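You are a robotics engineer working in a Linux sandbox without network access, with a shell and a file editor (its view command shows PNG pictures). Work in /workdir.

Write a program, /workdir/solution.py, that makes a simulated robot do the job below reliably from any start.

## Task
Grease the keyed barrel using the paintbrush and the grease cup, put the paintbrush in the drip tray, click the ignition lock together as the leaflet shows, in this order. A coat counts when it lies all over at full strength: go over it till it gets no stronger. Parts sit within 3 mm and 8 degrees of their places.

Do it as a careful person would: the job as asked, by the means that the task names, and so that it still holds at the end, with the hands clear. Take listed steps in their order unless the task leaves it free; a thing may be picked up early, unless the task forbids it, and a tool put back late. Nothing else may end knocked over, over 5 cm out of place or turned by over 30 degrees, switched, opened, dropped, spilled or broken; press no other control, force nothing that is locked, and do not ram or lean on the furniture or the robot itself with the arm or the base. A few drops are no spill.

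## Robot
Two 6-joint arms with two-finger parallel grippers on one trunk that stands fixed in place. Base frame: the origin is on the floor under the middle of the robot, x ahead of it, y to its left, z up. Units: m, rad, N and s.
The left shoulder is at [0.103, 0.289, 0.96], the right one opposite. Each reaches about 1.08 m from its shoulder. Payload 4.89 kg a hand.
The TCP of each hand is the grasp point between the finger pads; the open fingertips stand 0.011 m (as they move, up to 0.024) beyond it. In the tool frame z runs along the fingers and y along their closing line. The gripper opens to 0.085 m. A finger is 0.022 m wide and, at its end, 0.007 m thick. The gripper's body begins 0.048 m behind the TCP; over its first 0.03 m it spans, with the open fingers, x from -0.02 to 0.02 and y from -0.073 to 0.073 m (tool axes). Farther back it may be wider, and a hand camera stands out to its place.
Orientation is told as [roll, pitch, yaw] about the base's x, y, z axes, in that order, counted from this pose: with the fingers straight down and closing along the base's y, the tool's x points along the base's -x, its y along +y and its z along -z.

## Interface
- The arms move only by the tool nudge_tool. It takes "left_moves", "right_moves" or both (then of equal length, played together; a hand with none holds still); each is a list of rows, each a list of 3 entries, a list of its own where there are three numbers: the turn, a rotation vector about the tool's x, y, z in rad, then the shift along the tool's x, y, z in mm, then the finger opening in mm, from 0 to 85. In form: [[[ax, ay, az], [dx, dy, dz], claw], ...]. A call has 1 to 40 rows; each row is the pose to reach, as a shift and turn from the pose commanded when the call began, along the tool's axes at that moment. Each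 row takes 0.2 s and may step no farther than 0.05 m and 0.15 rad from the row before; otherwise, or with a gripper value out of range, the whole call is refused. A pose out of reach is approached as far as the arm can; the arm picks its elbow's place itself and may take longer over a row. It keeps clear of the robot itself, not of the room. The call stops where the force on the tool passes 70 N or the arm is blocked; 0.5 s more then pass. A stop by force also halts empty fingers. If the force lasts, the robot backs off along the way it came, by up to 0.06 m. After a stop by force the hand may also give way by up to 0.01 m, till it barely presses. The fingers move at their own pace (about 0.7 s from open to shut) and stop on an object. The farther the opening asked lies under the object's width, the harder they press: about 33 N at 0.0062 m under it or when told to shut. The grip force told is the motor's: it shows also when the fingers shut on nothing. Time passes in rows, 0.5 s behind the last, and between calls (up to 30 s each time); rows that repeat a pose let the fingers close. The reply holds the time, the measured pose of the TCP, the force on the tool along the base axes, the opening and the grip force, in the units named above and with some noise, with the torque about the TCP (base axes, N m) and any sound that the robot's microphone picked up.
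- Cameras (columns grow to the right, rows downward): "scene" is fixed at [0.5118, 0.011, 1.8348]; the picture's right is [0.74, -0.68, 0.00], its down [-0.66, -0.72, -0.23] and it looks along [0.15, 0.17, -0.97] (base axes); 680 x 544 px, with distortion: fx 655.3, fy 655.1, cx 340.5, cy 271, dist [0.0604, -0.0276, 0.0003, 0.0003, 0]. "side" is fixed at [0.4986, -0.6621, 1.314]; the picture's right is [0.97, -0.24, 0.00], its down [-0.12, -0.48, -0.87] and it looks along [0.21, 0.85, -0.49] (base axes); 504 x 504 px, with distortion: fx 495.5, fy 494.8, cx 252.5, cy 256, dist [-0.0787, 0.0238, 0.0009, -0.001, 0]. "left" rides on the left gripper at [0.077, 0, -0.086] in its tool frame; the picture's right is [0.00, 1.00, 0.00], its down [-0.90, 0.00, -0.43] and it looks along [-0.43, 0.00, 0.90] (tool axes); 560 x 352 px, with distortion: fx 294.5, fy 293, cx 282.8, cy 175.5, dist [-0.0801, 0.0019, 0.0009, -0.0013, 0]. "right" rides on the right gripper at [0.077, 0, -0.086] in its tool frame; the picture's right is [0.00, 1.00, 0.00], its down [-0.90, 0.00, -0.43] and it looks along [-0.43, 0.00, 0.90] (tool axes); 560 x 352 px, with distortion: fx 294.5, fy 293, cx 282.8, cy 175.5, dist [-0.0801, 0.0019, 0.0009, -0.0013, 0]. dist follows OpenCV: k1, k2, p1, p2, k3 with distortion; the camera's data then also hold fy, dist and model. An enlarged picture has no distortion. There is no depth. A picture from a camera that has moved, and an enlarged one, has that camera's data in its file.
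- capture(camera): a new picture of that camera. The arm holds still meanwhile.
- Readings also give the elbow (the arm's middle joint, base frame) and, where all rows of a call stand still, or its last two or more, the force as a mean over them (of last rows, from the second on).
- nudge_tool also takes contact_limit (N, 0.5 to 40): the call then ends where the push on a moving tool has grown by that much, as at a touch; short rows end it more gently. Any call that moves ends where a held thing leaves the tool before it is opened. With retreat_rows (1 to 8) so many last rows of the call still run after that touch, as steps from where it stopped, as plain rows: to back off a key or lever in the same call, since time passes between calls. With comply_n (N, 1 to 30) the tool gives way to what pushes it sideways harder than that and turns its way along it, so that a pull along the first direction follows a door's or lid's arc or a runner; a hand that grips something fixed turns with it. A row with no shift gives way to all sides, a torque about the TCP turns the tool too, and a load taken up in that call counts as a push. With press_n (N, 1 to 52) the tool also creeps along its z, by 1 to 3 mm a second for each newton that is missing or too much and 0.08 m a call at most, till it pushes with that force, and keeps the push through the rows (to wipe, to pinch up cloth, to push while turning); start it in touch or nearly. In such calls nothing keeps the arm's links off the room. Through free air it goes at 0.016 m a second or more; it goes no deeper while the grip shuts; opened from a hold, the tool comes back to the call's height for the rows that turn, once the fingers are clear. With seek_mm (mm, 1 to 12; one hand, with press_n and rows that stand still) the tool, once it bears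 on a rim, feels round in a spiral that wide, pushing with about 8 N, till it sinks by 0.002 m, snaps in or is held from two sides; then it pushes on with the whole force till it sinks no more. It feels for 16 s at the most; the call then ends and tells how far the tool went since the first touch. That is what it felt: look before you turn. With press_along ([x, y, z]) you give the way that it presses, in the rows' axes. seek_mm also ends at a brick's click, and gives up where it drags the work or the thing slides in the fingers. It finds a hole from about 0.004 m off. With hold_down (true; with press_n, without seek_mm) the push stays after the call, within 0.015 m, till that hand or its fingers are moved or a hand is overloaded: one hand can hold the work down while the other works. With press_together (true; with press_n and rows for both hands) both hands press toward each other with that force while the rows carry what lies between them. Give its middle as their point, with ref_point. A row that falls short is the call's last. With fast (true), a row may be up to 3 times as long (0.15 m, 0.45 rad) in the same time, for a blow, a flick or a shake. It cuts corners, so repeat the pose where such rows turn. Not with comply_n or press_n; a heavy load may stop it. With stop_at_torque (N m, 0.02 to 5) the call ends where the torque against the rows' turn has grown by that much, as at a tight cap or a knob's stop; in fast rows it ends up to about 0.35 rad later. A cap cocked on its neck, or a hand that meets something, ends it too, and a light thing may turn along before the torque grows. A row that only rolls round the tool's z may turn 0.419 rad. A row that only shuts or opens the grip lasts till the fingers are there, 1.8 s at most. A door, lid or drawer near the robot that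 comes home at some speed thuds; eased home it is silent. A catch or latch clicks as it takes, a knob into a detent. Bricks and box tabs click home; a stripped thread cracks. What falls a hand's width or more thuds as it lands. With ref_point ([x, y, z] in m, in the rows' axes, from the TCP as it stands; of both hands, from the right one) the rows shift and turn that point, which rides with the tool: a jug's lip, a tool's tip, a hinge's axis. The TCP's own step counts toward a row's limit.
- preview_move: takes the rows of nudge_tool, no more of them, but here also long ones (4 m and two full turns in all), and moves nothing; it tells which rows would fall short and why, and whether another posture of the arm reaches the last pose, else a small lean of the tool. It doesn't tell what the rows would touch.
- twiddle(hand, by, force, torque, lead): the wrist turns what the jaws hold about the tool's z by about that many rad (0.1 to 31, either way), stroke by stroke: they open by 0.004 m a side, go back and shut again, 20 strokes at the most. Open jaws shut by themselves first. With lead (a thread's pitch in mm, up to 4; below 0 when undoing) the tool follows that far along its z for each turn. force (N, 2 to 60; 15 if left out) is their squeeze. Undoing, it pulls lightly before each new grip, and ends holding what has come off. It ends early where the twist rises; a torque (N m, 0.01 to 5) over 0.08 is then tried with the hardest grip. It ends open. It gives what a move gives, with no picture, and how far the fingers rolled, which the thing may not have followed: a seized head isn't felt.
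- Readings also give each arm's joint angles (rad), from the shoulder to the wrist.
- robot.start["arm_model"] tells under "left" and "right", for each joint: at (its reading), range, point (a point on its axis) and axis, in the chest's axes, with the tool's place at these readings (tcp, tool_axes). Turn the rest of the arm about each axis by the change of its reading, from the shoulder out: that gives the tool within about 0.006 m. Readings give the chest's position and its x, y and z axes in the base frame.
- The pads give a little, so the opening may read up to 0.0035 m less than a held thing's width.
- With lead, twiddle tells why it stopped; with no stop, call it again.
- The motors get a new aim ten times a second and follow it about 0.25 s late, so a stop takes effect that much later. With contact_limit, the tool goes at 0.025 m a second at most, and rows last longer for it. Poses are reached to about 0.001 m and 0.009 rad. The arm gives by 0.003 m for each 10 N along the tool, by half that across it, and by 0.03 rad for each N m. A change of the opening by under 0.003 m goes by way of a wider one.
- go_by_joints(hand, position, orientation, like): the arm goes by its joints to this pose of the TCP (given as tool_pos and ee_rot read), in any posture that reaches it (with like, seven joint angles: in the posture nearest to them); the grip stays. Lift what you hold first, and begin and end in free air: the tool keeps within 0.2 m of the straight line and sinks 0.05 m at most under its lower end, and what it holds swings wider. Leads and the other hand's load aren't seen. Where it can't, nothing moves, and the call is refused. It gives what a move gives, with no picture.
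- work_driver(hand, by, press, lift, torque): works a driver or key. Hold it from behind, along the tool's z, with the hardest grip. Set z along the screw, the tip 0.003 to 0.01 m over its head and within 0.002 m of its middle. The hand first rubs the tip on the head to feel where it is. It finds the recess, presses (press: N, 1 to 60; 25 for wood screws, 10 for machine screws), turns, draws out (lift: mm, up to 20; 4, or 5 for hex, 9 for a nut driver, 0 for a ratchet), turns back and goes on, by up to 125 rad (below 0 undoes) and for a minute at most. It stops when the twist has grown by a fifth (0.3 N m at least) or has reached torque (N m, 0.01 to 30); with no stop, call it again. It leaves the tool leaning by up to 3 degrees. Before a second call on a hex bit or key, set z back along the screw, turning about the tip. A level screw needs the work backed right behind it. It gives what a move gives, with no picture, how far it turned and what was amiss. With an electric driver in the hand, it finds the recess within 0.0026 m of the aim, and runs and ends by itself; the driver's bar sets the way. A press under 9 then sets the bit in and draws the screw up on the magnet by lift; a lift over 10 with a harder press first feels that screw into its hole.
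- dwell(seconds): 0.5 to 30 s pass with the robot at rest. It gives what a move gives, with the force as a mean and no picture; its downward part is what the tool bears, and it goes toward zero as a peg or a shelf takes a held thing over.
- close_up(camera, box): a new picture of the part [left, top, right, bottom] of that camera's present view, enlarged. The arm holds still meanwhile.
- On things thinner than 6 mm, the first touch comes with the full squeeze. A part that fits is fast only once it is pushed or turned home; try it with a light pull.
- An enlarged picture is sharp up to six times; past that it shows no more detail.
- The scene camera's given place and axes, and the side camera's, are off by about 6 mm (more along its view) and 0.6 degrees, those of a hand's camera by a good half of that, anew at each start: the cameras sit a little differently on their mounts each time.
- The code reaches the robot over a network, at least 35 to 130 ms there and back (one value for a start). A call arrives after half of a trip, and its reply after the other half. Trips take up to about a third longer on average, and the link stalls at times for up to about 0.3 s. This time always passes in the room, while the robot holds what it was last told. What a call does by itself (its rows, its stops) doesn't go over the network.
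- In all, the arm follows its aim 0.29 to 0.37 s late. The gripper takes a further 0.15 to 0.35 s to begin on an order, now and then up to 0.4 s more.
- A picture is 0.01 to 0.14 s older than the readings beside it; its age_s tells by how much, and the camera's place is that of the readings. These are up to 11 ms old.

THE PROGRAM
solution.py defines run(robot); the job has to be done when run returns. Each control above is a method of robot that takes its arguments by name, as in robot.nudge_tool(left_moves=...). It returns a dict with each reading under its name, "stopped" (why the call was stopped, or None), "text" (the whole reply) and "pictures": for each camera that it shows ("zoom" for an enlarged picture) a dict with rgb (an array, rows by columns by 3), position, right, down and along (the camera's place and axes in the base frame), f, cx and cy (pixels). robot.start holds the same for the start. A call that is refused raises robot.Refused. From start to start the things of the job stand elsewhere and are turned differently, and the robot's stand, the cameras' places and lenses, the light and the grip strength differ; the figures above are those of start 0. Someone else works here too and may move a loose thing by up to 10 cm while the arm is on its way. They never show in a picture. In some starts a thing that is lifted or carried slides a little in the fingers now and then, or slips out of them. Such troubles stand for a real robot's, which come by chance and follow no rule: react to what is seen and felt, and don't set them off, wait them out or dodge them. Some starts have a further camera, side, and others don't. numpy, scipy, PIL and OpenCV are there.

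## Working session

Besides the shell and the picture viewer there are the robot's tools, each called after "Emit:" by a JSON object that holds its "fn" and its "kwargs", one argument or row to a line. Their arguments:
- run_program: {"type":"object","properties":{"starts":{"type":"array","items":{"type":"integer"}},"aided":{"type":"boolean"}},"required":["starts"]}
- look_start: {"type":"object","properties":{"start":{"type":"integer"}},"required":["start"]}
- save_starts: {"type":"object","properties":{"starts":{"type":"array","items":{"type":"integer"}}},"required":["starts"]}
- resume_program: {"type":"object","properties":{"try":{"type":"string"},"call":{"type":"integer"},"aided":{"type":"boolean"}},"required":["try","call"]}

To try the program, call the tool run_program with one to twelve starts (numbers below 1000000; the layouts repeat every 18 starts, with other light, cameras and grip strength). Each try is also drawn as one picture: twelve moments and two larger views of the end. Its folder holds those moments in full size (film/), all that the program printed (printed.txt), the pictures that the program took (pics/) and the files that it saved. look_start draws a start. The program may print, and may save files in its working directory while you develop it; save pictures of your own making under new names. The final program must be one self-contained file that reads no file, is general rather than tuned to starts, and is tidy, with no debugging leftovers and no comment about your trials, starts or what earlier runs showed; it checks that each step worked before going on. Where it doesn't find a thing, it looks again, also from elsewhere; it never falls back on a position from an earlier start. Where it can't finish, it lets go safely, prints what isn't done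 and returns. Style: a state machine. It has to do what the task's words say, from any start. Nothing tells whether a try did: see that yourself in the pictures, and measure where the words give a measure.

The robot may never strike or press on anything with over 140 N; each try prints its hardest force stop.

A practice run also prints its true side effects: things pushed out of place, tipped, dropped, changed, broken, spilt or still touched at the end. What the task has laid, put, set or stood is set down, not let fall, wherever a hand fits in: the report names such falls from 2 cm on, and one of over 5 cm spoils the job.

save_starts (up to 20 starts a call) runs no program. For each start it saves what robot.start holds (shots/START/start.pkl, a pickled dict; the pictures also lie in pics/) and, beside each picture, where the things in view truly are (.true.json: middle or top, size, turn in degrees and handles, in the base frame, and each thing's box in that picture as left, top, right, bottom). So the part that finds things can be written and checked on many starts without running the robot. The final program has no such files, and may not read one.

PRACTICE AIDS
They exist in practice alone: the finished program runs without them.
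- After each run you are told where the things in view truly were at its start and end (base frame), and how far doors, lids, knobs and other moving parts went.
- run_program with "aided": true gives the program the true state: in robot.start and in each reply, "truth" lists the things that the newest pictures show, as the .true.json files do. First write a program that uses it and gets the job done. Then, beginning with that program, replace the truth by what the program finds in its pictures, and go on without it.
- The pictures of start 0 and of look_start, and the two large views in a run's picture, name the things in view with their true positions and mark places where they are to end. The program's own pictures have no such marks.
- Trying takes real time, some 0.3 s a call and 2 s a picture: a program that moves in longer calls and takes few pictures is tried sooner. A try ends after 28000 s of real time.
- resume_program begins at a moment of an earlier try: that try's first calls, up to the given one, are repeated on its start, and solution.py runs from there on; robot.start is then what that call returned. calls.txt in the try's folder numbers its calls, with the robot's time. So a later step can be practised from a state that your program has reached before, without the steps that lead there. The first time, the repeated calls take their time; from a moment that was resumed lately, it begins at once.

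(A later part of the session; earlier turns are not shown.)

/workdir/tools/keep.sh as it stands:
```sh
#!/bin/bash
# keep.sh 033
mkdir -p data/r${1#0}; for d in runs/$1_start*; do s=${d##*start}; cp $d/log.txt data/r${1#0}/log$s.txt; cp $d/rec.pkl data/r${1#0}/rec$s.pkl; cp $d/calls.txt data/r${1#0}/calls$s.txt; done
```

Emit:
{"fn": "run_program", "kwargs": {
  "starts": [108,109,112,113,114,115,119,120,121,123,124,125]
}}

```text
start 108: the program ran to its end; ended at 976 s after 461 calls; force stops 0; side effects: none; picture: runs/034_start108/film.png
truly, at the start (base frame, m): paintbrush middle [0.641, 0.006, 0.765], turned 90.0 degrees; keyed barrel middle [0.819, 0.29, 0.778], turned 135.0 degrees; grease cup middle [0.761, -0.115, 0.766], turned 47.0 degrees; drip tray top [0.868, -0.007, 0.744], turned -90.0 degrees; switch base middle [0.582, -0.072, 0.752], turned -4.0 degrees; contact rotor middle [0.643, 0.351, 0.749], turned -116.0 degrees; detent ring middle [0.758, 0.38, 0.744], turned 26.0 degrees; ignition housing middle [0.762, 0.227, 0.769], turned 152.0 degrees; face cap middle [0.685, 0.088, 0.745], turned 173.0 degrees
truly, at the end (base frame, m): paintbrush middle [0.868, -0.006, 0.748], turned 90.0 degrees; keyed barrel middle [0.766, 0.083, 0.808], turned 91.0 degrees; grease cup middle [0.761, -0.115, 0.766], turned 47.0 degrees; drip tray top [0.867, -0.007, 0.744], turned -90.0 degrees; switch base middle [0.758, 0.083, 0.762], turned -89.0 degrees; contact rotor middle [0.765, 0.083, 0.773], turned -130.0 degrees; detent ring middle [0.766, 0.083, 0.778], turned -56.0 degrees; ignition housing middle [0.766, 0.083, 0.79], turned 90.0 degrees; face cap middle [0.766, 0.083, 0.808], turned 177.0 degrees
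 975.6 #461 the job is done cpu 161s calls 461

start 109: the program ran to its end; ended at 875 s after 410 calls; force stops 0; side effects: none; picture: runs/034_start109/film.png
truly, at the start (base frame, m): paintbrush middle [0.741, -0.044, 0.765], turned 90.0 degrees; keyed barrel middle [0.722, 0.118, 0.77], turned -64.0 degrees; grease cup middle [0.834, -0.182, 0.766], turned 36.0 degrees; drip tray top [0.964, -0.054, 0.744], turned -94.0 degrees; switch base middle [0.858, 0.197, 0.76], turned 22.0 degrees; contact rotor middle [0.8, -0.03, 0.749], turned 121.0 degrees; detent ring middle [0.847, 0.081, 0.754], turned -160.0 degrees; ignition housing middle [0.731, 0.273, 0.761], turned 21.0 degrees; face cap middle [0.827, 0.317, 0.745], turned 93.0 degrees
truly, at the end (base frame, m): paintbrush middle [0.964, -0.053, 0.747], turned 87.0 degrees; keyed barrel middle [0.865, 0.033, 0.808], turned -90.0 degrees; grease cup middle [0.834, -0.182, 0.766], turned 36.0 degrees; drip tray top [0.96, -0.053, 0.744], turned -93.0 degrees; switch base middle [0.858, 0.033, 0.762], turned -91.0 degrees; contact rotor middle [0.865, 0.033, 0.773], turned 108.0 degrees; detent ring middle [0.865, 0.033, 0.778], turned -131.0 degrees; ignition housing middle [0.865, 0.033, 0.79], turned 89.0 degrees; face cap middle [0.865, 0.033, 0.808], turned 105.0 degrees
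 873.8 #410 the job is done cpu 128s calls 410

start 112: the program ran to its end; ended at 928 s after 424 calls; force stops 0; side effects: none; picture: runs/034_start112/film.png
truly, at the start (base frame, m): paintbrush middle [0.641, -0.094, 0.765], turned 90.0 degrees; keyed barrel middle [0.912, 0.188, 0.77], turned -105.0 degrees; grease cup middle [0.737, -0.204, 0.766], turned 131.0 degrees; drip tray top [0.868, -0.107, 0.744], turned -90.0 degrees; switch base middle [0.735, 0.216, 0.76], turned 62.0 degrees; contact rotor middle [0.641, 0.19, 0.749], turned 10.0 degrees; detent ring middle [0.868, 0.122, 0.744], turned -5.0 degrees; ignition housing middle [0.594, 0.126, 0.761], turned -101.0 degrees; face cap middle [0.805, -0.046, 0.755], turned -5.0 degrees; black lever middle [0.866, 0.301, 0.759], turned -90.0 degrees; white lever middle [0.866, 0.377, 0.759], turned -90.0 degrees
truly, at the end (base frame, m): paintbrush middle [0.87, -0.106, 0.748], turned 90.0 degrees; keyed barrel middle [0.766, -0.017, 0.808], turned 92.0 degrees; grease cup middle [0.737, -0.204, 0.766], turned 131.0 degrees; drip tray top [0.867, -0.107, 0.744], turned -90.0 degrees; switch base middle [0.759, -0.017, 0.762], turned -89.0 degrees; contact rotor middle [0.767, -0.017, 0.773], turned -3.0 degrees; detent ring middle [0.767, -0.017, 0.778], turned -49.0 degrees; ignition housing middle [0.767, -0.017, 0.79], turned -88.0 degrees; face cap middle [0.767, -0.017, 0.808], turned -18.0 degrees
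 927.6 #424 the job is done cpu 165s calls 424

start 113: the program ran to its end; ended at 1009 s after 464 calls; force stops 0; side effects: none; picture: runs/034_start113/film.png
truly, at the start (base frame, m): paintbrush middle [0.641, -0.094, 0.765], turned 90.0 degrees; keyed barrel middle [0.756, -0.008, 0.764], turned -9.0 degrees; grease cup middle [0.724, -0.212, 0.766], turned -95.0 degrees; drip tray top [0.865, -0.105, 0.744], turned -91.0 degrees; switch base middle [0.733, 0.107, 0.76], turned 58.0 degrees; contact rotor middle [0.792, -0.097, 0.751], turned -1.0 degrees; detent ring middle [0.596, 0.084, 0.744], turned -12.0 degrees; ignition housing middle [0.619, 0.267, 0.761], turned -175.0 degrees; face cap middle [0.884, 0.164, 0.745], turned 9.0 degrees
truly, at the end (base frame, m): paintbrush middle [0.866, -0.104, 0.748], turned 89.0 degrees; keyed barrel middle [0.765, -0.017, 0.808], turned 89.0 degrees; grease cup middle [0.724, -0.212, 0.766], turned -95.0 degrees; drip tray top [0.866, -0.105, 0.744], turned -91.0 degrees; switch base middle [0.758, -0.017, 0.762], turned -91.0 degrees; contact rotor middle [0.765, -0.017, 0.773], turned 63.0 degrees; detent ring middle [0.765, -0.017, 0.778], turned -47.0 degrees; ignition housing middle [0.765, -0.017, 0.79], turned 88.0 degrees; face cap middle [0.765, -0.017, 0.808], turned -17.0 degrees
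1008.5 #464 the job is done cpu 175s calls 464

start 114: the program ran to its end; ended at 1031 s after 466 calls; force stops 0; side effects: none; picture: runs/034_start114/film.png
truly, at the start (base frame, m): paintbrush middle [0.741, -0.044, 0.765], turned 90.0 degrees; keyed barrel middle [0.67, -0.024, 0.77], turned -138.0 degrees; grease cup middle [0.832, -0.143, 0.766], turned -10.0 degrees; drip tray top [0.964, -0.054, 0.744], turned -98.0 degrees; switch base middle [0.688, 0.097, 0.752], turned -88.0 degrees; contact rotor middle [0.898, -0.047, 0.751], turned 87.0 degrees; detent ring middle [0.781, 0.052, 0.744], turned 177.0 degrees; ignition housing middle [0.882, 0.174, 0.769], turned 25.0 degrees; face cap middle [0.725, 0.185, 0.745], turned 25.0 degrees
truly, at the end (base frame, m): paintbrush middle [0.962, -0.053, 0.747], turned 83.0 degrees; keyed barrel middle [0.866, 0.033, 0.808], turned 89.0 degrees; grease cup middle [0.832, -0.142, 0.766], turned -10.0 degrees; drip tray top [0.96, -0.053, 0.744], turned -97.0 degrees; switch base middle [0.858, 0.033, 0.762], turned -90.0 degrees; contact rotor middle [0.865, 0.033, 0.773], turned -53.0 degrees; detent ring middle [0.866, 0.033, 0.778], turned -175.0 degrees; ignition housing middle [0.866, 0.033, 0.79], turned 90.0 degrees; face cap middle [0.866, 0.033, 0.808], turned 48.0 degrees
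1030.4 #466 the job is done cpu 149s calls 466

start 115: the program ran to its end; ended at 858 s after 388 calls; force stops 0; side effects: none; picture: runs/034_start115/film.png
truly, at the start (base frame, m): paintbrush middle [0.641, -0.044, 0.765], turned 90.0 degrees; keyed barrel middle [0.806, 0.082, 0.78], turned -54.0 degrees; grease cup middle [0.772, -0.148, 0.766], turned -81.0 degrees; drip tray top [0.874, -0.048, 0.744], turned -91.0 degrees; switch base middle [0.777, -0.017, 0.762], turned -77.0 degrees; contact rotor middle [0.791, 0.223, 0.757], turned 45.0 degrees; detent ring middle [0.683, 0.054, 0.744], turned 71.0 degrees; ignition housing middle [0.884, 0.168, 0.761], turned -108.0 degrees; face cap middle [0.65, 0.184, 0.745], turned -164.0 degrees
truly, at the end (base frame, m): paintbrush middle [0.877, -0.046, 0.747], turned 90.0 degrees; keyed barrel middle [0.766, 0.032, 0.808], turned 92.0 degrees; grease cup middle [0.772, -0.148, 0.766], turned -81.0 degrees; drip tray top [0.875, -0.048, 0.744], turned -91.0 degrees; switch base middle [0.758, 0.032, 0.762], turned -90.0 degrees; contact rotor middle [0.766, 0.032, 0.773], turned 37.0 degrees; detent ring middle [0.766, 0.032, 0.778], turned 83.0 degrees; ignition housing middle [0.766, 0.032, 0.79], turned -88.0 degrees; face cap middle [0.766, 0.032, 0.808], turned -165.0 degrees
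 856.9 #388 the job is done cpu 143s calls 388

start 119: the program ran to its end; ended at 1289 s after 606 calls; force stops 0; side effects: none; picture: runs/034_start119/film.png
truly, at the start (base frame, m): paintbrush middle [0.641, -0.044, 0.765], turned 90.0 degrees; keyed barrel middle [0.834, 0.059, 0.757], turned 161.0 degrees; grease cup middle [0.741, -0.149, 0.766], turned 166.0 degrees; drip tray top [0.867, -0.06, 0.744], turned -92.0 degrees; switch base middle [0.729, 0.353, 0.752], turned 125.0 degrees; contact rotor middle [0.9, 0.172, 0.749], turned -13.0 degrees; detent ring middle [0.649, 0.141, 0.744], turned 4.0 degrees; ignition housing middle [0.688, 0.0, 0.761], turned 81.0 degrees; face cap middle [0.671, 0.223, 0.749], turned -117.0 degrees
truly, at the end (base frame, m): paintbrush middle [0.868, -0.058, 0.747], turned 90.0 degrees; keyed barrel middle [0.767, 0.033, 0.808], turned -88.0 degrees; grease cup middle [0.741, -0.149, 0.766], turned 166.0 degrees; drip tray top [0.866, -0.06, 0.744], turned -92.0 degrees; switch base middle [0.759, 0.033, 0.762], turned -89.0 degrees; contact rotor middle [0.766, 0.033, 0.773], turned -12.0 degrees; detent ring middle [0.766, 0.033, 0.778], turned 61.0 degrees; ignition housing middle [0.767, 0.033, 0.79], turned 91.0 degrees; face cap middle [0.767, 0.033, 0.808], turned -178.0 degrees
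 401.3 #158 trouble: the keyed barrel slipped out of the left hand
 648.3 #271 trouble: the keyed barrel slipped out of the left hand
1044.9 #465 trouble: the detent ring is no longer where it was
1288.5 #606 the job is done cpu 227s calls 606

start 120: the program ran to its end; ended at 1517 s after 705 calls; force stops 0; side effects: none; picture: runs/034_start120/film.png
truly, at the start (base frame, m): paintbrush middle [0.691, 0.056, 0.765], turned 90.0 degrees; keyed barrel middle [0.649, 0.227, 0.77], turned 120.0 degrees; grease cup middle [0.813, -0.065, 0.766], turned -90.0 degrees; drip tray top [0.924, 0.041, 0.744], turned -93.0 degrees; switch base middle [0.658, 0.422, 0.752], turned 119.0 degrees; contact rotor middle [0.628, 0.071, 0.749], turned 129.0 degrees; detent ring middle [0.844, 0.195, 0.753], turned 173.0 degrees; ignition housing middle [0.934, 0.258, 0.761], turned 105.0 degrees; face cap middle [0.824, 0.439, 0.745], turned -21.0 degrees
truly, at the end (base frame, m): paintbrush middle [0.928, 0.04, 0.748], turned 87.0 degrees; keyed barrel middle [0.816, 0.134, 0.808], turned 90.0 degrees; grease cup middle [0.813, -0.065, 0.766], turned -90.0 degrees; drip tray top [0.921, 0.041, 0.744], turned -92.0 degrees; switch base middle [0.808, 0.134, 0.762], turned -90.0 degrees; contact rotor middle [0.816, 0.134, 0.773], turned -41.0 degrees; detent ring middle [0.816, 0.135, 0.778], turned -169.0 degrees; ignition housing middle [0.816, 0.134, 0.79], turned 90.0 degrees; face cap middle [0.816, 0.134, 0.808], turned 47.0 degrees
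 236.9 #98  trouble: the keyed barrel slipped out of the left hand
 420.0 #173 trouble: the keyed barrel slipped out of the left hand
 609.2 #257 trouble: the keyed barrel slipped out of the left hand
 710.0 #301 trouble: the keyed barrel slipped out of the left hand
1152.6 #499 trouble: the contact rotor slipped out of the left hand
1516.0 #705 the job is done cpu 237s calls 705

start 121: the program ran to its end; ended at 906 s after 435 calls; force stops 0; side effects: none; picture: runs/034_start121/film.png
truly, at the start (base frame, m): paintbrush middle [0.691, -0.144, 0.765], turned 90.0 degrees; keyed barrel middle [0.687, 0.14, 0.77], turned 6.0 degrees; grease cup middle [0.792, -0.237, 0.766], turned -54.0 degrees; drip tray top [0.949, -0.113, 0.744], turned -91.0 degrees; switch base middle [0.794, 0.062, 0.76], turned 11.0 degrees; contact rotor middle [0.648, -0.018, 0.749], turned 83.0 degrees; detent ring middle [0.797, 0.252, 0.744], turned -64.0 degrees; ignition housing middle [0.75, -0.059, 0.766], turned 132.0 degrees; face cap middle [0.633, -0.12, 0.745], turned 49.0 degrees
truly, at the end (base frame, m): paintbrush middle [0.949, -0.112, 0.748], turned 91.0 degrees; keyed barrel middle [0.816, -0.067, 0.808], turned -92.0 degrees; grease cup middle [0.792, -0.237, 0.766], turned -54.0 degrees; drip tray top [0.945, -0.113, 0.744], turned -89.0 degrees; switch base middle [0.809, -0.067, 0.762], turned -91.0 degrees; contact rotor middle [0.816, -0.067, 0.773], turned 73.0 degrees; detent ring middle [0.817, -0.067, 0.778], turned 165.0 degrees; ignition housing middle [0.816, -0.067, 0.79], turned 88.0 degrees; face cap middle [0.816, -0.067, 0.808], turned 118.0 degrees
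 518.8 #214 trouble: the switch base slipped out of the right hand
 905.9 #435 the job is done cpu 150s calls 435

start 123: the program ran to its end; ended at 937 s after 475 calls; force stops 0; side effects: none; picture: runs/034_start123/film.png
truly, at the start (base frame, m): paintbrush middle [0.591, 0.006, 0.765], turned 90.0 degrees; keyed barrel middle [0.674, 0.126, 0.78], turned 31.0 degrees; grease cup middle [0.706, -0.092, 0.766], turned 34.0 degrees; drip tray top [0.861, 0.029, 0.744], turned -87.0 degrees; switch base middle [0.692, 0.424, 0.752], turned -145.0 degrees; contact rotor middle [0.572, 0.235, 0.749], turned 48.0 degrees; detent ring middle [0.723, 0.352, 0.744], turned -30.0 degrees; ignition housing middle [0.845, 0.254, 0.761], turned -84.0 degrees; face cap middle [0.682, 0.26, 0.753], turned -135.0 degrees; white lever middle [0.816, 0.477, 0.759], turned -90.0 degrees; black lever middle [0.816, 0.401, 0.759], turned -90.0 degrees; green lever middle [0.878, 0.477, 0.759], turned -90.0 degrees
truly, at the end (base frame, m): paintbrush middle [0.857, 0.028, 0.748], turned 93.0 degrees; keyed barrel middle [0.716, 0.083, 0.808], turned -86.0 degrees; grease cup middle [0.706, -0.092, 0.766], turned 34.0 degrees; drip tray top [0.861, 0.029, 0.744], turned -87.0 degrees; switch base middle [0.709, 0.083, 0.762], turned -87.0 degrees; contact rotor middle [0.716, 0.084, 0.773], turned 40.0 degrees; detent ring middle [0.716, 0.084, 0.778], turned -27.0 degrees; ignition housing middle [0.716, 0.083, 0.79], turned -86.0 degrees; face cap middle [0.716, 0.083, 0.808], turned -177.0 degrees
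 936.4 #475 the job is done cpu 157s calls 475

start 124: the program ran to its end; ended at 815 s after 393 calls; force stops 0; side effects: none; picture: runs/034_start124/film.png
truly, at the start (base frame, m): paintbrush middle [0.641, -0.094, 0.765], turned 90.0 degrees; keyed barrel middle [0.586, -0.191, 0.77], turned 143.0 degrees; grease cup middle [0.762, -0.186, 0.766], turned -69.0 degrees; drip tray top [0.882, -0.112, 0.744], turned -90.0 degrees; switch base middle [0.896, 0.167, 0.752], turned 8.0 degrees; contact rotor middle [0.637, 0.118, 0.749], turned -79.0 degrees; detent ring middle [0.581, 0.008, 0.744], turned -166.0 degrees; ignition housing middle [0.834, 0.09, 0.769], turned 37.0 degrees; face cap middle [0.587, 0.106, 0.745], turned 5.0 degrees
truly, at the end (base frame, m): paintbrush middle [0.881, -0.111, 0.748], turned 89.0 degrees; keyed barrel middle [0.766, -0.017, 0.808], turned 89.0 degrees; grease cup middle [0.762, -0.186, 0.766], turned -69.0 degrees; drip tray top [0.882, -0.112, 0.744], turned -90.0 degrees; switch base middle [0.758, -0.017, 0.762], turned -91.0 degrees; contact rotor middle [0.765, -0.017, 0.773], turned -79.0 degrees; detent ring middle [0.766, -0.017, 0.778], turned -116.0 degrees; ignition housing middle [0.766, -0.017, 0.79], turned 90.0 degrees; face cap middle [0.766, -0.017, 0.808], turned -28.0 degrees
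 814.7 #393 the job is done cpu 131s calls 393

start 125: the program ran to its end; ended at 924 s after 414 calls; force stops 0; side effects: none; picture: runs/034_start125/film.png
truly, at the start (base frame, m): paintbrush middle [0.691, 0.006, 0.765], turned 90.0 degrees; keyed barrel middle [0.757, 0.026, 0.77], turned -133.0 degrees; grease cup middle [0.809, -0.111, 0.766], turned -108.0 degrees; drip tray top [0.918, -0.007, 0.744], turned -90.0 degrees; switch base middle [0.657, 0.187, 0.752], turned 139.0 degrees; contact rotor middle [0.684, 0.298, 0.749], turned -32.0 degrees; detent ring middle [0.722, 0.113, 0.744], turned 40.0 degrees; ignition housing middle [0.927, 0.276, 0.761], turned 80.0 degrees; face cap middle [0.808, 0.388, 0.745], turned -8.0 degrees
truly, at the end (base frame, m): paintbrush middle [0.918, -0.006, 0.747], turned 91.0 degrees; keyed barrel middle [0.816, 0.084, 0.808], turned 91.0 degrees; grease cup middle [0.809, -0.111, 0.766], turned -108.0 degrees; drip tray top [0.914, -0.007, 0.744], turned -89.0 degrees; switch base middle [0.808, 0.084, 0.762], turned -89.0 degrees; contact rotor middle [0.815, 0.084, 0.773], turned -50.0 degrees; detent ring middle [0.815, 0.084, 0.778], turned 107.0 degrees; ignition housing middle [0.816, 0.084, 0.79], turned 92.0 degrees; face cap middle [0.816, 0.084, 0.808], turned -59.0 degrees
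 923.2 #414 the job is done cpu 176s calls 414
```

```bash
cd /workdir; tools/keep.sh 034; ls runs | tail -13; grep -c . data/r34/log*.txt; diff -r src data/src_r34 && echo same; grep -h "make way" data/r34/log*.txt | cut -c1-80
```

```text
033_start99
034_start108
034_start109
034_start112
034_start113
034_start114
034_start115
034_start119
034_start120
034_start121
034_start123
034_start124
034_start125
data/r34/log108.txt:172
data/r34/log109.txt:167
data/r34/log112.txt:179
data/r34/log113.txt:200
data/r34/log114.txt:188
data/r34/log115.txt:174
data/r34/log119.txt:267
data/r34/log120.txt:313
data/r34/log121.txt:179
data/r34/log123.txt:181
data/r34/log124.txt:168
data/r34/log125.txt:178
same
 210.3 #81      make way left ()
 260.0 #105     make way left ()
 371.8 #152     make way left ()
 182.7 #70      make way left ()
 199.3 #69      make way left ()
```

```bash
cd /workdir; for s in 108 109 112 113 114 115 119 120 121 123 124 125; do echo "== $s"; grep -h "strength\|slipped" data/r34/log$s.txt | cut -c1-120; done
```

```text
== 108
 345.4 #138    strength 1 [[63, 54, 43, 44, 48, 62], [56, 45, 38, 38, 41, 52]]
 395.5 #158    strength -1 [[65, 53, 44, 44, 53, 64], [56, 46, 39, 39, 43, 53]]
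 461.8 #183    strength 1 [[64, 54, 40, 41, 47, 61], [57, 47, 39, 37, 42, 53]]
 514.4 #205    strength -1 [[64, 54, 43, 44, 53, 65], [56, 46, 40, 39, 44, 54]]
== 109
 273.4 #105    strength 1 [[67, 55, 42, 43, 48, 63], [57, 47, 41, 40, 42, 52]]
 321.6 #124    strength -1 [[65, 54, 44, 45, 49, 62], [58, 46, 41, 39, 45, 54]]
 386.6 #149    strength 1 [[67, 55, 44, 45, 49, 63], [57, 47, 40, 40, 42, 53]]
 433.9 #167    strength -1 [[65, 53, 44, 44, 50, 63], [59, 47, 40, 39, 44, 54]]
== 112
 304.6 #110    strength 1 [[64, 53, 43, 44, 51, 64], [58, 46, 40, 39, 44, 54]]
 351.1 #128    strength -1 [[67, 56, 43, 44, 49, 63], [56, 47, 39, 39, 41, 52]]
 411.2 #152    strength -1 [[65, 56, 42, 43, 47, 60], [55, 46, 39, 38, 40, 50]]
 457.5 #169    strength 1 [[64, 52, 43, 43, 49, 62], [58, 46, 39, 38, 43, 53]]
== 113
 381.3 #149    strength 1 [[67, 58, 45, 45, 49, 64], [61, 51, 41, 40, 42, 52]]
 427.0 #167    strength -1 [[69, 57, 48, 48, 54, 66], [61, 51, 44, 42, 46, 55]]
 489.2 #192    strength 1 [[69, 58, 45, 45, 48, 63], [62, 52, 41, 41, 42, 52]]
 536.0 #211    strength -1 [[67, 54, 44, 44, 52, 66], [59, 46, 41, 39, 43, 52]]
== 114
 298.1 #119    strength 1 [[64, 54, 43, 44, 50, 65], [64, 52, 44, 44, 48, 58]]
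 345.5 #137    strength -1 [[65, 54, 40, 41, 45, 60], [59, 50, 42, 42, 44, 54]]
 407.1 #161    strength -1 [[64, 54, 40, 41, 44, 60], [58, 50, 42, 41, 43, 54]]
 454.7 #178    strength 1 [[62, 50, 41, 42, 50, 64], [62, 49, 43, 42, 46, 55]]
== 115
 264.9 #101    strength 1 [[62, 52, 42, 42, 48, 61], [55, 42, 36, 35, 40, 51]]
 310.9 #119    strength -1 [[65, 56, 43, 43, 47, 61], [57, 46, 38, 38, 39, 50]]
 374.8 #143    strength 1 [[63, 52, 42, 41, 47, 61], [56, 44, 36, 36, 41, 51]]
 419.8 #160    strength -1 [[67, 56, 42, 42, 47, 62], [56, 45, 37, 37, 39, 50]]
== 119
 395.0 #156    strength 1 [[63, 54, 40, 40, 43, 58], [55, 44, 35, 36, 38, 49]]
 401.3 #158  trouble: the keyed barrel slipped out of the left hand
 504.8 #208    strength 1 [[62, 53, 42, 42, 47, 60], [57, 46, 37, 37, 41, 52]]
 513.7 #213    strength -1 [[2, 1, 1, 1, 1, 1], [8, 7, 6, 6, 5, 5]]
 558.6 #234    strength -1 [[66, 56, 42, 43, 46, 59], [54, 44, 37, 36, 38, 49]]
 618.4 #259    strength -1 [[65, 54, 42, 43, 46, 60], [54, 45, 37, 36, 38, 49]]
 648.3 #271  trouble: the keyed barrel slipped out of the left hand
 827.6 #357    strength 1 [[67, 56, 42, 42, 45, 61], [56, 46, 38, 38, 38, 49]]
 836.7 #362    strength -1 [[64, 52, 42, 42, 49, 62], [57, 45, 37, 36, 41, 51]]
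== 120
 236.9 #98   trouble: the keyed barrel slipped out of the left hand
 386.1 #163    strength 1 [[67, 58, 44, 44, 46, 61], [61, 51, 41, 41, 44, 54]]
 420.0 #173  trouble: the keyed barrel slipped out of the left hand
 603.6 #255    strength 1 [[69, 57, 44, 44, 51, 64], [63, 50, 42, 41, 46, 56]]
 609.2 #257  trouble: the keyed barrel slipped out of the left hand
 710.0 #301  trouble: the keyed barrel slipped out of the left hand
 813.0 #350    strength 1 [[66, 55, 45, 44, 50, 64], [63, 50, 42, 41, 45, 55]]
 822.3 #355    strength -1 [[69, 59, 40, 26, 15, 17], [60, 51, 38, 26, 17, 19]]
 865.6 #373    strength -1 [[69, 58, 44, 44, 49, 64], [60, 51, 42, 41, 43, 53]]
 915.9 #392    strength 1 [[66, 55, 44, 43, 50, 63], [62, 50, 42, 42, 46, 55]]
 982.4 #417    strength -1 [[70, 59, 44, 44, 48, 63], [61, 52, 43, 42, 44, 54]]
1152.6 #499  trouble: the contact rotor slipped out of the left hand
== 121
 264.0 #107    strength 1 [[65, 52, 45, 45, 53, 64], [57, 47, 42, 40, 45, 55]]
 310.2 #125    strength -1 [[65, 57, 45, 45, 50, 62], [59, 47, 39, 39, 42, 54]]
 368.7 #148    strength -1 [[66, 56, 45, 45, 51, 64], [61, 48, 40, 41, 44, 56]]
 415.8 #166    strength 1 [[67, 55, 46, 45, 52, 64], [58, 47, 41, 40, 44, 54]]
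 518.8 #214  trouble: the switch base slipped out of the right hand
== 123
 326.5 #134    strength 1 [[67, 55, 45, 43, 50, 65], [64, 52, 46, 45, 48, 59]]
 371.8 #152    strength -1 [[67, 56, 45, 44, 49, 63], [64, 53, 44, 43, 49, 59]]
 439.0 #182    strength -1 [[67, 57, 42, 46, 51, 63], [64, 54, 44, 45, 48, 59]]
 486.3 #201    strength 1 [[67, 56, 43, 47, 52, 64], [64, 53, 45, 46, 49, 59]]
== 124
 258.9 #102    strength 1 [[68, 54, 45, 46, 51, 65], [63, 51, 43, 42, 46, 56]]
 303.0 #119    strength -1 [[70, 58, 46, 46, 49, 63], [61, 51, 43, 42, 44, 54]]
 360.7 #143    strength -1 [[70, 58, 47, 45, 51, 65], [62, 50, 43, 42, 45, 54]]
 405.6 #160    strength 1 [[66, 56, 43, 45, 52, 64], [63, 52, 42, 41, 46, 56]]
== 125
 280.9 #105    strength 1 [[65, 54, 44, 46, 47, 60], [59, 47, 39, 38, 43, 53]]
 327.4 #124    strength -1 [[66, 54, 40, 41, 45, 61], [53, 44, 37, 36, 37, 48]]
 387.7 #149    strength -1 [[66, 56, 42, 43, 43, 58], [54, 44, 36, 36, 37, 49]]
 434.6 #167    strength 1 [[64, 55, 43, 43, 50, 64], [60, 47, 39, 38, 43, 53]]
```

View /workdir/runs/034_start120/film.png

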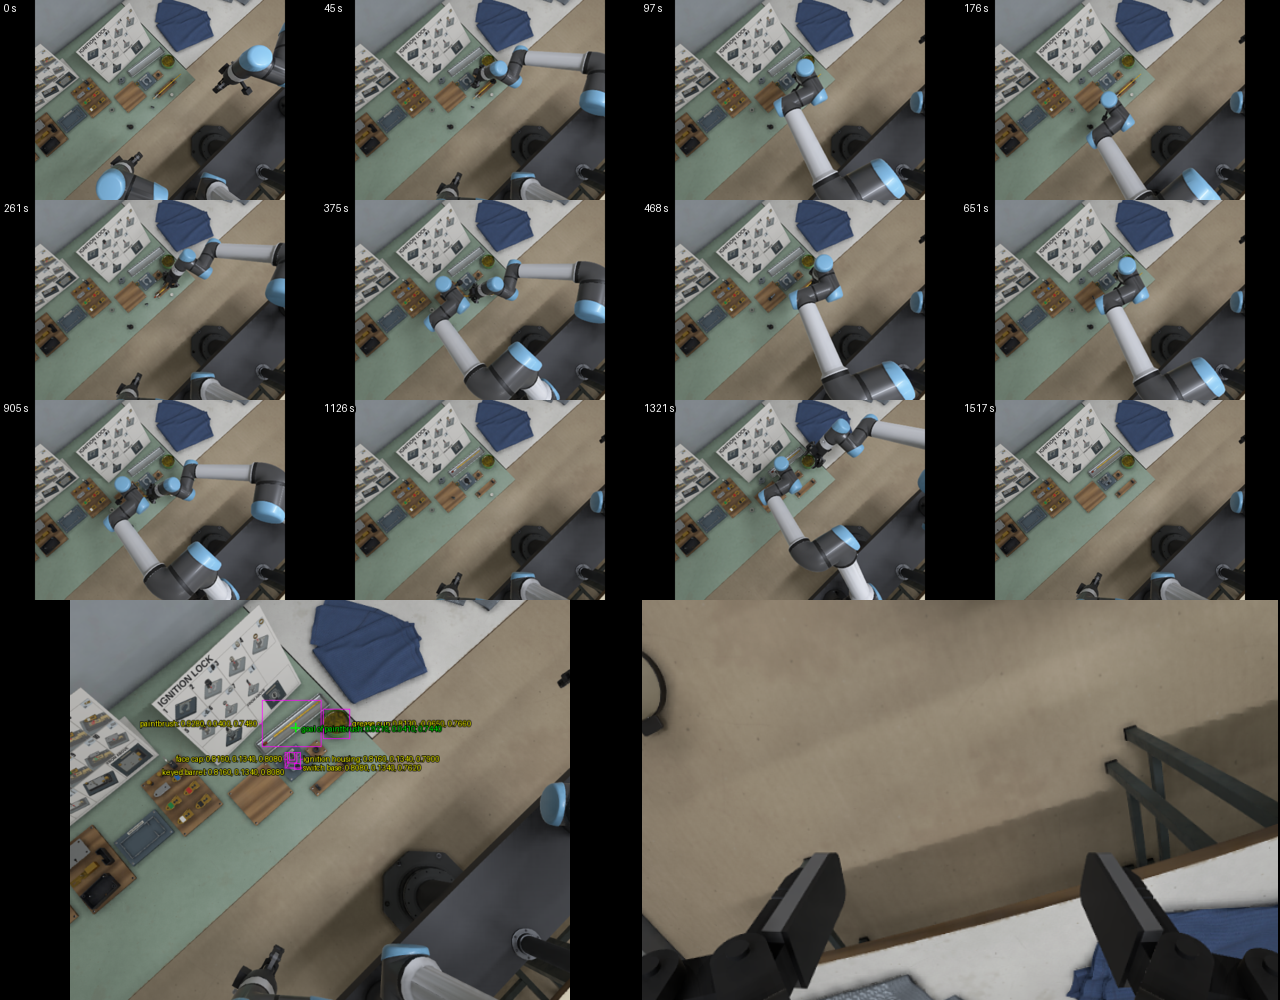

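```bash
cd /workdir; cat tools/chaos.py; grep -l "paintbrush slipped" runs/*/log.txt data/r*/log*.txt 2>/dev/null; grep -n "paintbrush cannot" -B14 -A14 runs/032_start82/log.txt | cut -c1-170 | head -60; grep -n "paintbrush cannot" -B10 -A10 data/r30/log10.txt | cut -c1-170 | head -70
```

```text
TROUBLES=20; LIMIT=1900
def setup(job):
    import os
    seed=int(abs(job.rig.left.pose[:3,3].sum()*1000+job.rig.scene.lens['f']*100))%100000
    rng=np.random.default_rng(seed); log('seed',seed,os.getcwd())
    job.painter.wanting=[]
    names=[t.name for t in (job.bench.brush,*job.bench.parts)]
    drop=set(rng.choice(names,3,replace=False)); skip=set(rng.choice(names[4:],1))
    log('chaos drop',drop,'skip',skip)
    _hover=Hands.hover
    def hover(s,arm,goal):
        th=arm.load.thing
        if th.name in drop:
            drop.discard(th.name)
            way=s.pilot.route(arm,shifted(goal@inverse(arm.load.seat),40*UP))
            way=way[:max(2,int(len(way)*rng.uniform(.2,.8)))]
            o=s.rig.other(arm)
            if min(arm.room(p,o) for p in way)<25: s.pilot.make_way(o)
            arm.move(*way)
            if th is not s.bench.brush:
                for _ in range(20):
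                    T=shifted(arm.aim,25*UP)@frame(R=turn([0,rng.uniform(-1,1),0]))
                    if arm.reaches(T) and s.pilot.clearance(arm,[T])>8 and -T[2,2]>.5: arm.move(T); break
            log('CHAOS drop',th.name,pd(arm.carried))
            arm.jaw=arm.load.grip.span+6; arm.send([arm.aim]*4); arm.jaw=0; arm.send([arm.aim]*5); arm.send([arm.aim]*3)
            log('CHAOS no drop')
        return _hover(s,arm,goal)
    Hands.hover=hover
    _push=Hands.push_home
    def push(s,arm,goal,hand):
        if arm.load.thing.name in skip:
            skip.clear(); arm.feel(shifted(hand,-3*UP),2,step=1.0); log('CHAOS skip press',arm.clicked); return True
        return _push(s,arm,goal,hand)
    Hands.push_home=push
runs/030_start10/log.txt
runs/030_start13/log.txt
runs/030_start2/log.txt
runs/030_start3/log.txt
runs/030_start51/log.txt
data/r30/log10.txt
data/r30/log13.txt
data/r30/log2.txt
data/r30/log3.txt
data/r30/log51.txt
156- 862.7 #370    863 s  SURVEY
157- 889.4 #383    inspect paintbrush [123.4  13.    5.4] t91 y3 s0.67 raw0.67 guess[ 126.2 -116.8   12. ] 
158- 909.6 #390    inspect ignition housing [0.9 0.6 1.7] t2 y-83 s0.33 raw0.43 guess[23.6 25.6 19.6] 
159- 943.4 #394    inspect ignition housing [3.4 2.2 1.7] t4 y-88 s0.31 raw0.44 guess[23.6 25.6 19.6] 
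160- 982.6 #398    inspect ignition housing [133.9 -22.2  39.7] t127 y172 s0.41 raw0.40 guess[117.4  -1.9  33.8] 
161-1007.0 #402    inspect ignition housing [51.7 18.3 32.2] t55 y105 s0.20 raw0.22 guess[83.  25.3 44.7] 
162-1032.5 #406    inspect ignition housing [135.8 -16.3  41.9] t127 y-150 s0.32 raw0.37 guess[89.9 -0.3 43.8] 
163-1061.5 #410    inspect ignition housing [134.4 -21.7  39.2] t127 y14 s0.41 raw0.40 guess[101.1 -31.4  36.7] 
164-1106.0 #416    inspect ignition housing [134.6 -22.6  37.7] t125 y156 s0.42 raw0.42 guess[115.7 -19.4  27.5] 
165-1166.0 #424    inspect ignition housing [-66.4 212.7  25.2] t69 y117 s0.00 raw0.17 guess[-73.5 178.2  24. ] 
166-1194.4 #428    inspect ignition housing [-72.  130.2  70.5] t88 y-89 s0.00 raw0.17 guess[-36.3 126.8  41.2] 
167-1237.1 #434    inspect ignition housing [103.1 -16.8  38. ] t108 y-23 s0.18 raw0.18 guess[137.9 -18.7  30. ] 
168-1237.1 #434    scores [0.66, 0.58, 0.18, 0.57, 0.39]
169-1237.1 #434   1237 s  TAKE_BRUSH
170:1237.1 #434  trouble: the paintbrush cannot be taken where it lies
171-1237.1 #434   1237 s  RECOVER
172-1261.7 #435     eased [ 96.4  -9.  119.2] F[-0.4  0.2 -1.1]
173-1263.0 #436     eased [ -99.1 -185.5  258.3] F[-0.1  0.6 -0.1]
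174-1263.0 #436   1263 s  SURVEY
175-1292.5 #450    inspect paintbrush [123.9  13.3   4.1] t90 y3 s0.67 raw0.67 guess[ 126.2 -116.8   11.9] 
176-1292.5 #450    scores [0.66, 0.6, 0.33, 0.57, 0.39]
177-1292.5 #450   1292 s  FIT_PART
178-1292.5 #450    grip ignition housing right c1.9 w24.4 a85 z29 lean42 goal [-125.2   99.8   19.6] t90 y-90
179-1312.3 #452    refine ignition housing [133.5 -21.7  37.7] t125 y157 s0.49 d[-1.1  0.9 -0. ][-0.2 -0.2  1.5] 
180-1316.3 #454      ~ ['stopped in row 10 (right hand): the force on the tool changed by as much as was asked; the commanded pose now ']
181-1316.3 #454     feel right touched [ 98.3 -10.9  48.2] F[-0.2  0.8  0.7] left [  1.1   2.4 -12.9]
182-1316.3 #454     let go right w=32.8
183-1319.5 #457  trouble: the right hand did not get hold of the ignition housing
184-1319.5 #457   1320 s  RECOVER
20- 200.8 #70     201 s  STOW_BRUSH
21- 202.4 #71   CHAOS drop paintbrush [-85.4  48.2  69.4] t91 y1
22- 206.9 #73   trouble: the paintbrush slipped out of the right hand
23- 206.9 #73     207 s  RECOVER
24- 208.3 #74      eased [-464.5  525.9  278.7] F[ 0.3 -0.9  0.9]
25- 209.7 #75      eased [-84.7 -72.6  85. ] F[0.  0.2 0.2]
26- 209.7 #75     210 s  SURVEY
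27- 232.1 #86     inspect paintbrush [-98.1  47.9   3.9] t91 y5 s0.80 raw0.80 guess[-87.5 -84.2   4.5] | err[ 0.4 -0.3 -0.3] Tt47 Ty94.0
28- 232.1 #86     scores [0.6, 0.66, 0.48, 0.63, 0.7, 0.39, 0.48, 0.27]
29- 232.1 #86     232 s  TAKE_BRUSH
30: 232.1 #86   trouble: the paintbrush cannot be taken where it lies
31- 232.1 #86     232 s  RECOVER
32- 239.1 #87      eased [-464.5  525.9  278.7] F[-0.2  0.6 -0.5]
33- 240.4 #88      eased [-135.9  -72.8  189.8] F[0.  0.3 0.6]
34- 240.4 #88     240 s  SURVEY
35- 261.6 #99     inspect paintbrush [-97.8  48.1   4. ] t91 y5 s0.80 raw0.80 guess[-87.5 -84.2   4.5] | err[ 0.7 -0.1 -0.6] Tt47 Ty94.0
36- 261.6 #99     scores [0.6, 0.66, 0.47, 0.63, 0.7, 0.39, 0.48, 0.26]
37- 261.6 #99     262 s  TAKE_BRUSH
38: 261.6 #99   trouble: the paintbrush cannot be taken where it lies
39- 261.6 #99     262 s  RECOVER
40- 267.6 #100     eased [-464.5  525.9  278.7] F[ 0.3 -0.4 -0.8]
41- 268.9 #101     eased [-137.2  -72.4  184.9] F[ 0.5 -0.6  0.5]
42- 268.9 #101    269 s  SURVEY
43- 291.7 #112    inspect paintbrush [-97.8  47.9   3.8] t91 y5 s0.80 raw0.80 guess[-87.5 -84.2   4.5] | err[ 0.6 -0.3 -0.4] Tt47 Ty94.0
44- 291.7 #112    scores [0.6, 0.66, 0.47, 0.64, 0.7, 0.39, 0.48, 0.26]
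45- 291.7 #112    292 s  TAKE_BRUSH
46: 291.7 #112  trouble: the paintbrush cannot be taken where it lies
47- 291.7 #112    292 s  RECOVER
48- 297.8 #113     eased [-464.5  525.9  278.7] F[ 0.1 -0.2 -0.1]
49- 299.2 #114     eased [-135.   -70.6  187.7] F[ 0.4 -0.6  0. ]
50- 299.2 #114    299 s  SURVEY
51- 320.1 #125    inspect paintbrush [-97.4  48.    3.9] t91 y4 s0.80 raw0.80 guess[-87.5 -84.2   4.5] | err[ 0.5 -0.3  0.1] Tt47 Ty94.0
52- 320.1 #125    scores [0.6, 0.66, 0.47, 0.64, 0.7, 0.39, 0.48, 0.27]
53- 320.1 #125    320 s  TAKE_BRUSH
54: 320.1 #125  trouble: the paintbrush cannot be taken where it lies
55- 320.1 #125    320 s  RECOVER
56- 324.9 #126     eased [-464.5  525.9  278.7] F[ 0.9 -0.9 -0.7]
57- 326.4 #127     eased [-135.7  -70.7  189.6] F[-1.  -1.   0.8]
58- 326.4 #127    326 s  SURVEY
59- 347.7 #138    inspect paintbrush [-97.9  48.    3.8] t91 y5 s0.80 raw0.80 guess[-87.5 -84.2   4.5] | err[ 0.4 -0.3 -0.5] Tt47 Ty94.0
60- 347.7 #138    scores [0.6, 0.66, 0.47, 0.63, 0.7, 0.39, 0.48, 0.26]
61- 347.7 #138    348 s  TAKE_BRUSH
62: 347.7 #138  trouble: the paintbrush cannot be taken where it lies
63- 347.7 #138    348 s  RECOVER
64- 353.8 #139     eased [-464.5  525.9  278.7] F[-0.6  0.2 -0.3]
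65- 355.2 #140     eased [-135.8  -69.8  188.5] F[0.4 0.3 0.3]
66- 355.2 #140    355 s  SURVEY
67- 377.7 #151    inspect paintbrush [-97.5  47.9   3.9] t90 y4 s0.79 raw0.79 guess[-87.5 -84.2   4.5] | err[ 0.4 -0.4  0.2] Tt47 Ty94.0
68- 377.7 #151    scores [0.6, 0.66, 0.48, 0.63, 0.7, 0.39, 0.48, 0.26]
69- 377.7 #151    378 s  TAKE_BRUSH
70: 377.7 #151  trouble: the paintbrush cannot be taken where it lies
71- 377.7 #151    378 s  RECOVER
72- 384.4 #152     eased [-464.5  525.9  278.7] F[0.3 0.  1.2]
73- 385.8 #153     eased [-138.   -69.5  188.1] F[-0.4  0.1  0.1]
74- 385.8 #153    386 s  SURVEY
75- 407.9 #164    inspect paintbrush [-97.9  47.8   4.1] t91 y5 s0.80 raw0.80 guess[-87.5 -84.2   4.5] | err[ 0.5 -0.4 -0.3] Tt47 Ty94.0
76- 407.9 #164    scores [0.6, 0.66, 0.48, 0.63, 0.7, 0.39, 0.48, 0.26]
77- 407.9 #164    408 s  TAKE_BRUSH
78: 407.9 #164  trouble: the paintbrush cannot be taken where it lies
79- 407.9 #164    408 s  RECOVER
80- 414.6 #165     eased [-464.5  525.9  278.7] F[ 0.7  0.  -0.1]
81- 416.0 #166     eased [-136.7  -71.8  187.7] F[ 0.2 -0.2  0.6]
82- 416.0 #166    416 s  SURVEY
83- 438.1 #177    inspect paintbrush [-98.   47.8   3.8] t91 y5 s0.80 raw0.80 guess[-87.5 -84.2   4.5] | err[ 0.5 -0.4 -0.5] Tt47 Ty94.0
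84- 438.1 #177    scores [0.6, 0.66, 0.48, 0.63, 0.7, 0.39, 0.47, 0.26]
85- 438.1 #177    438 s  TAKE_BRUSH
86: 438.1 #177  trouble: the paintbrush cannot be taken where it lies
87- 438.1 #177    438 s  RECOVER
88- 444.8 #178     eased [-464.5  525.9  278.7] F[-0.2  0.2  0.2]
89- 446.2 #179     eased [-137.1  -73.   187.6] F[0.3 0.1 0.5]
```

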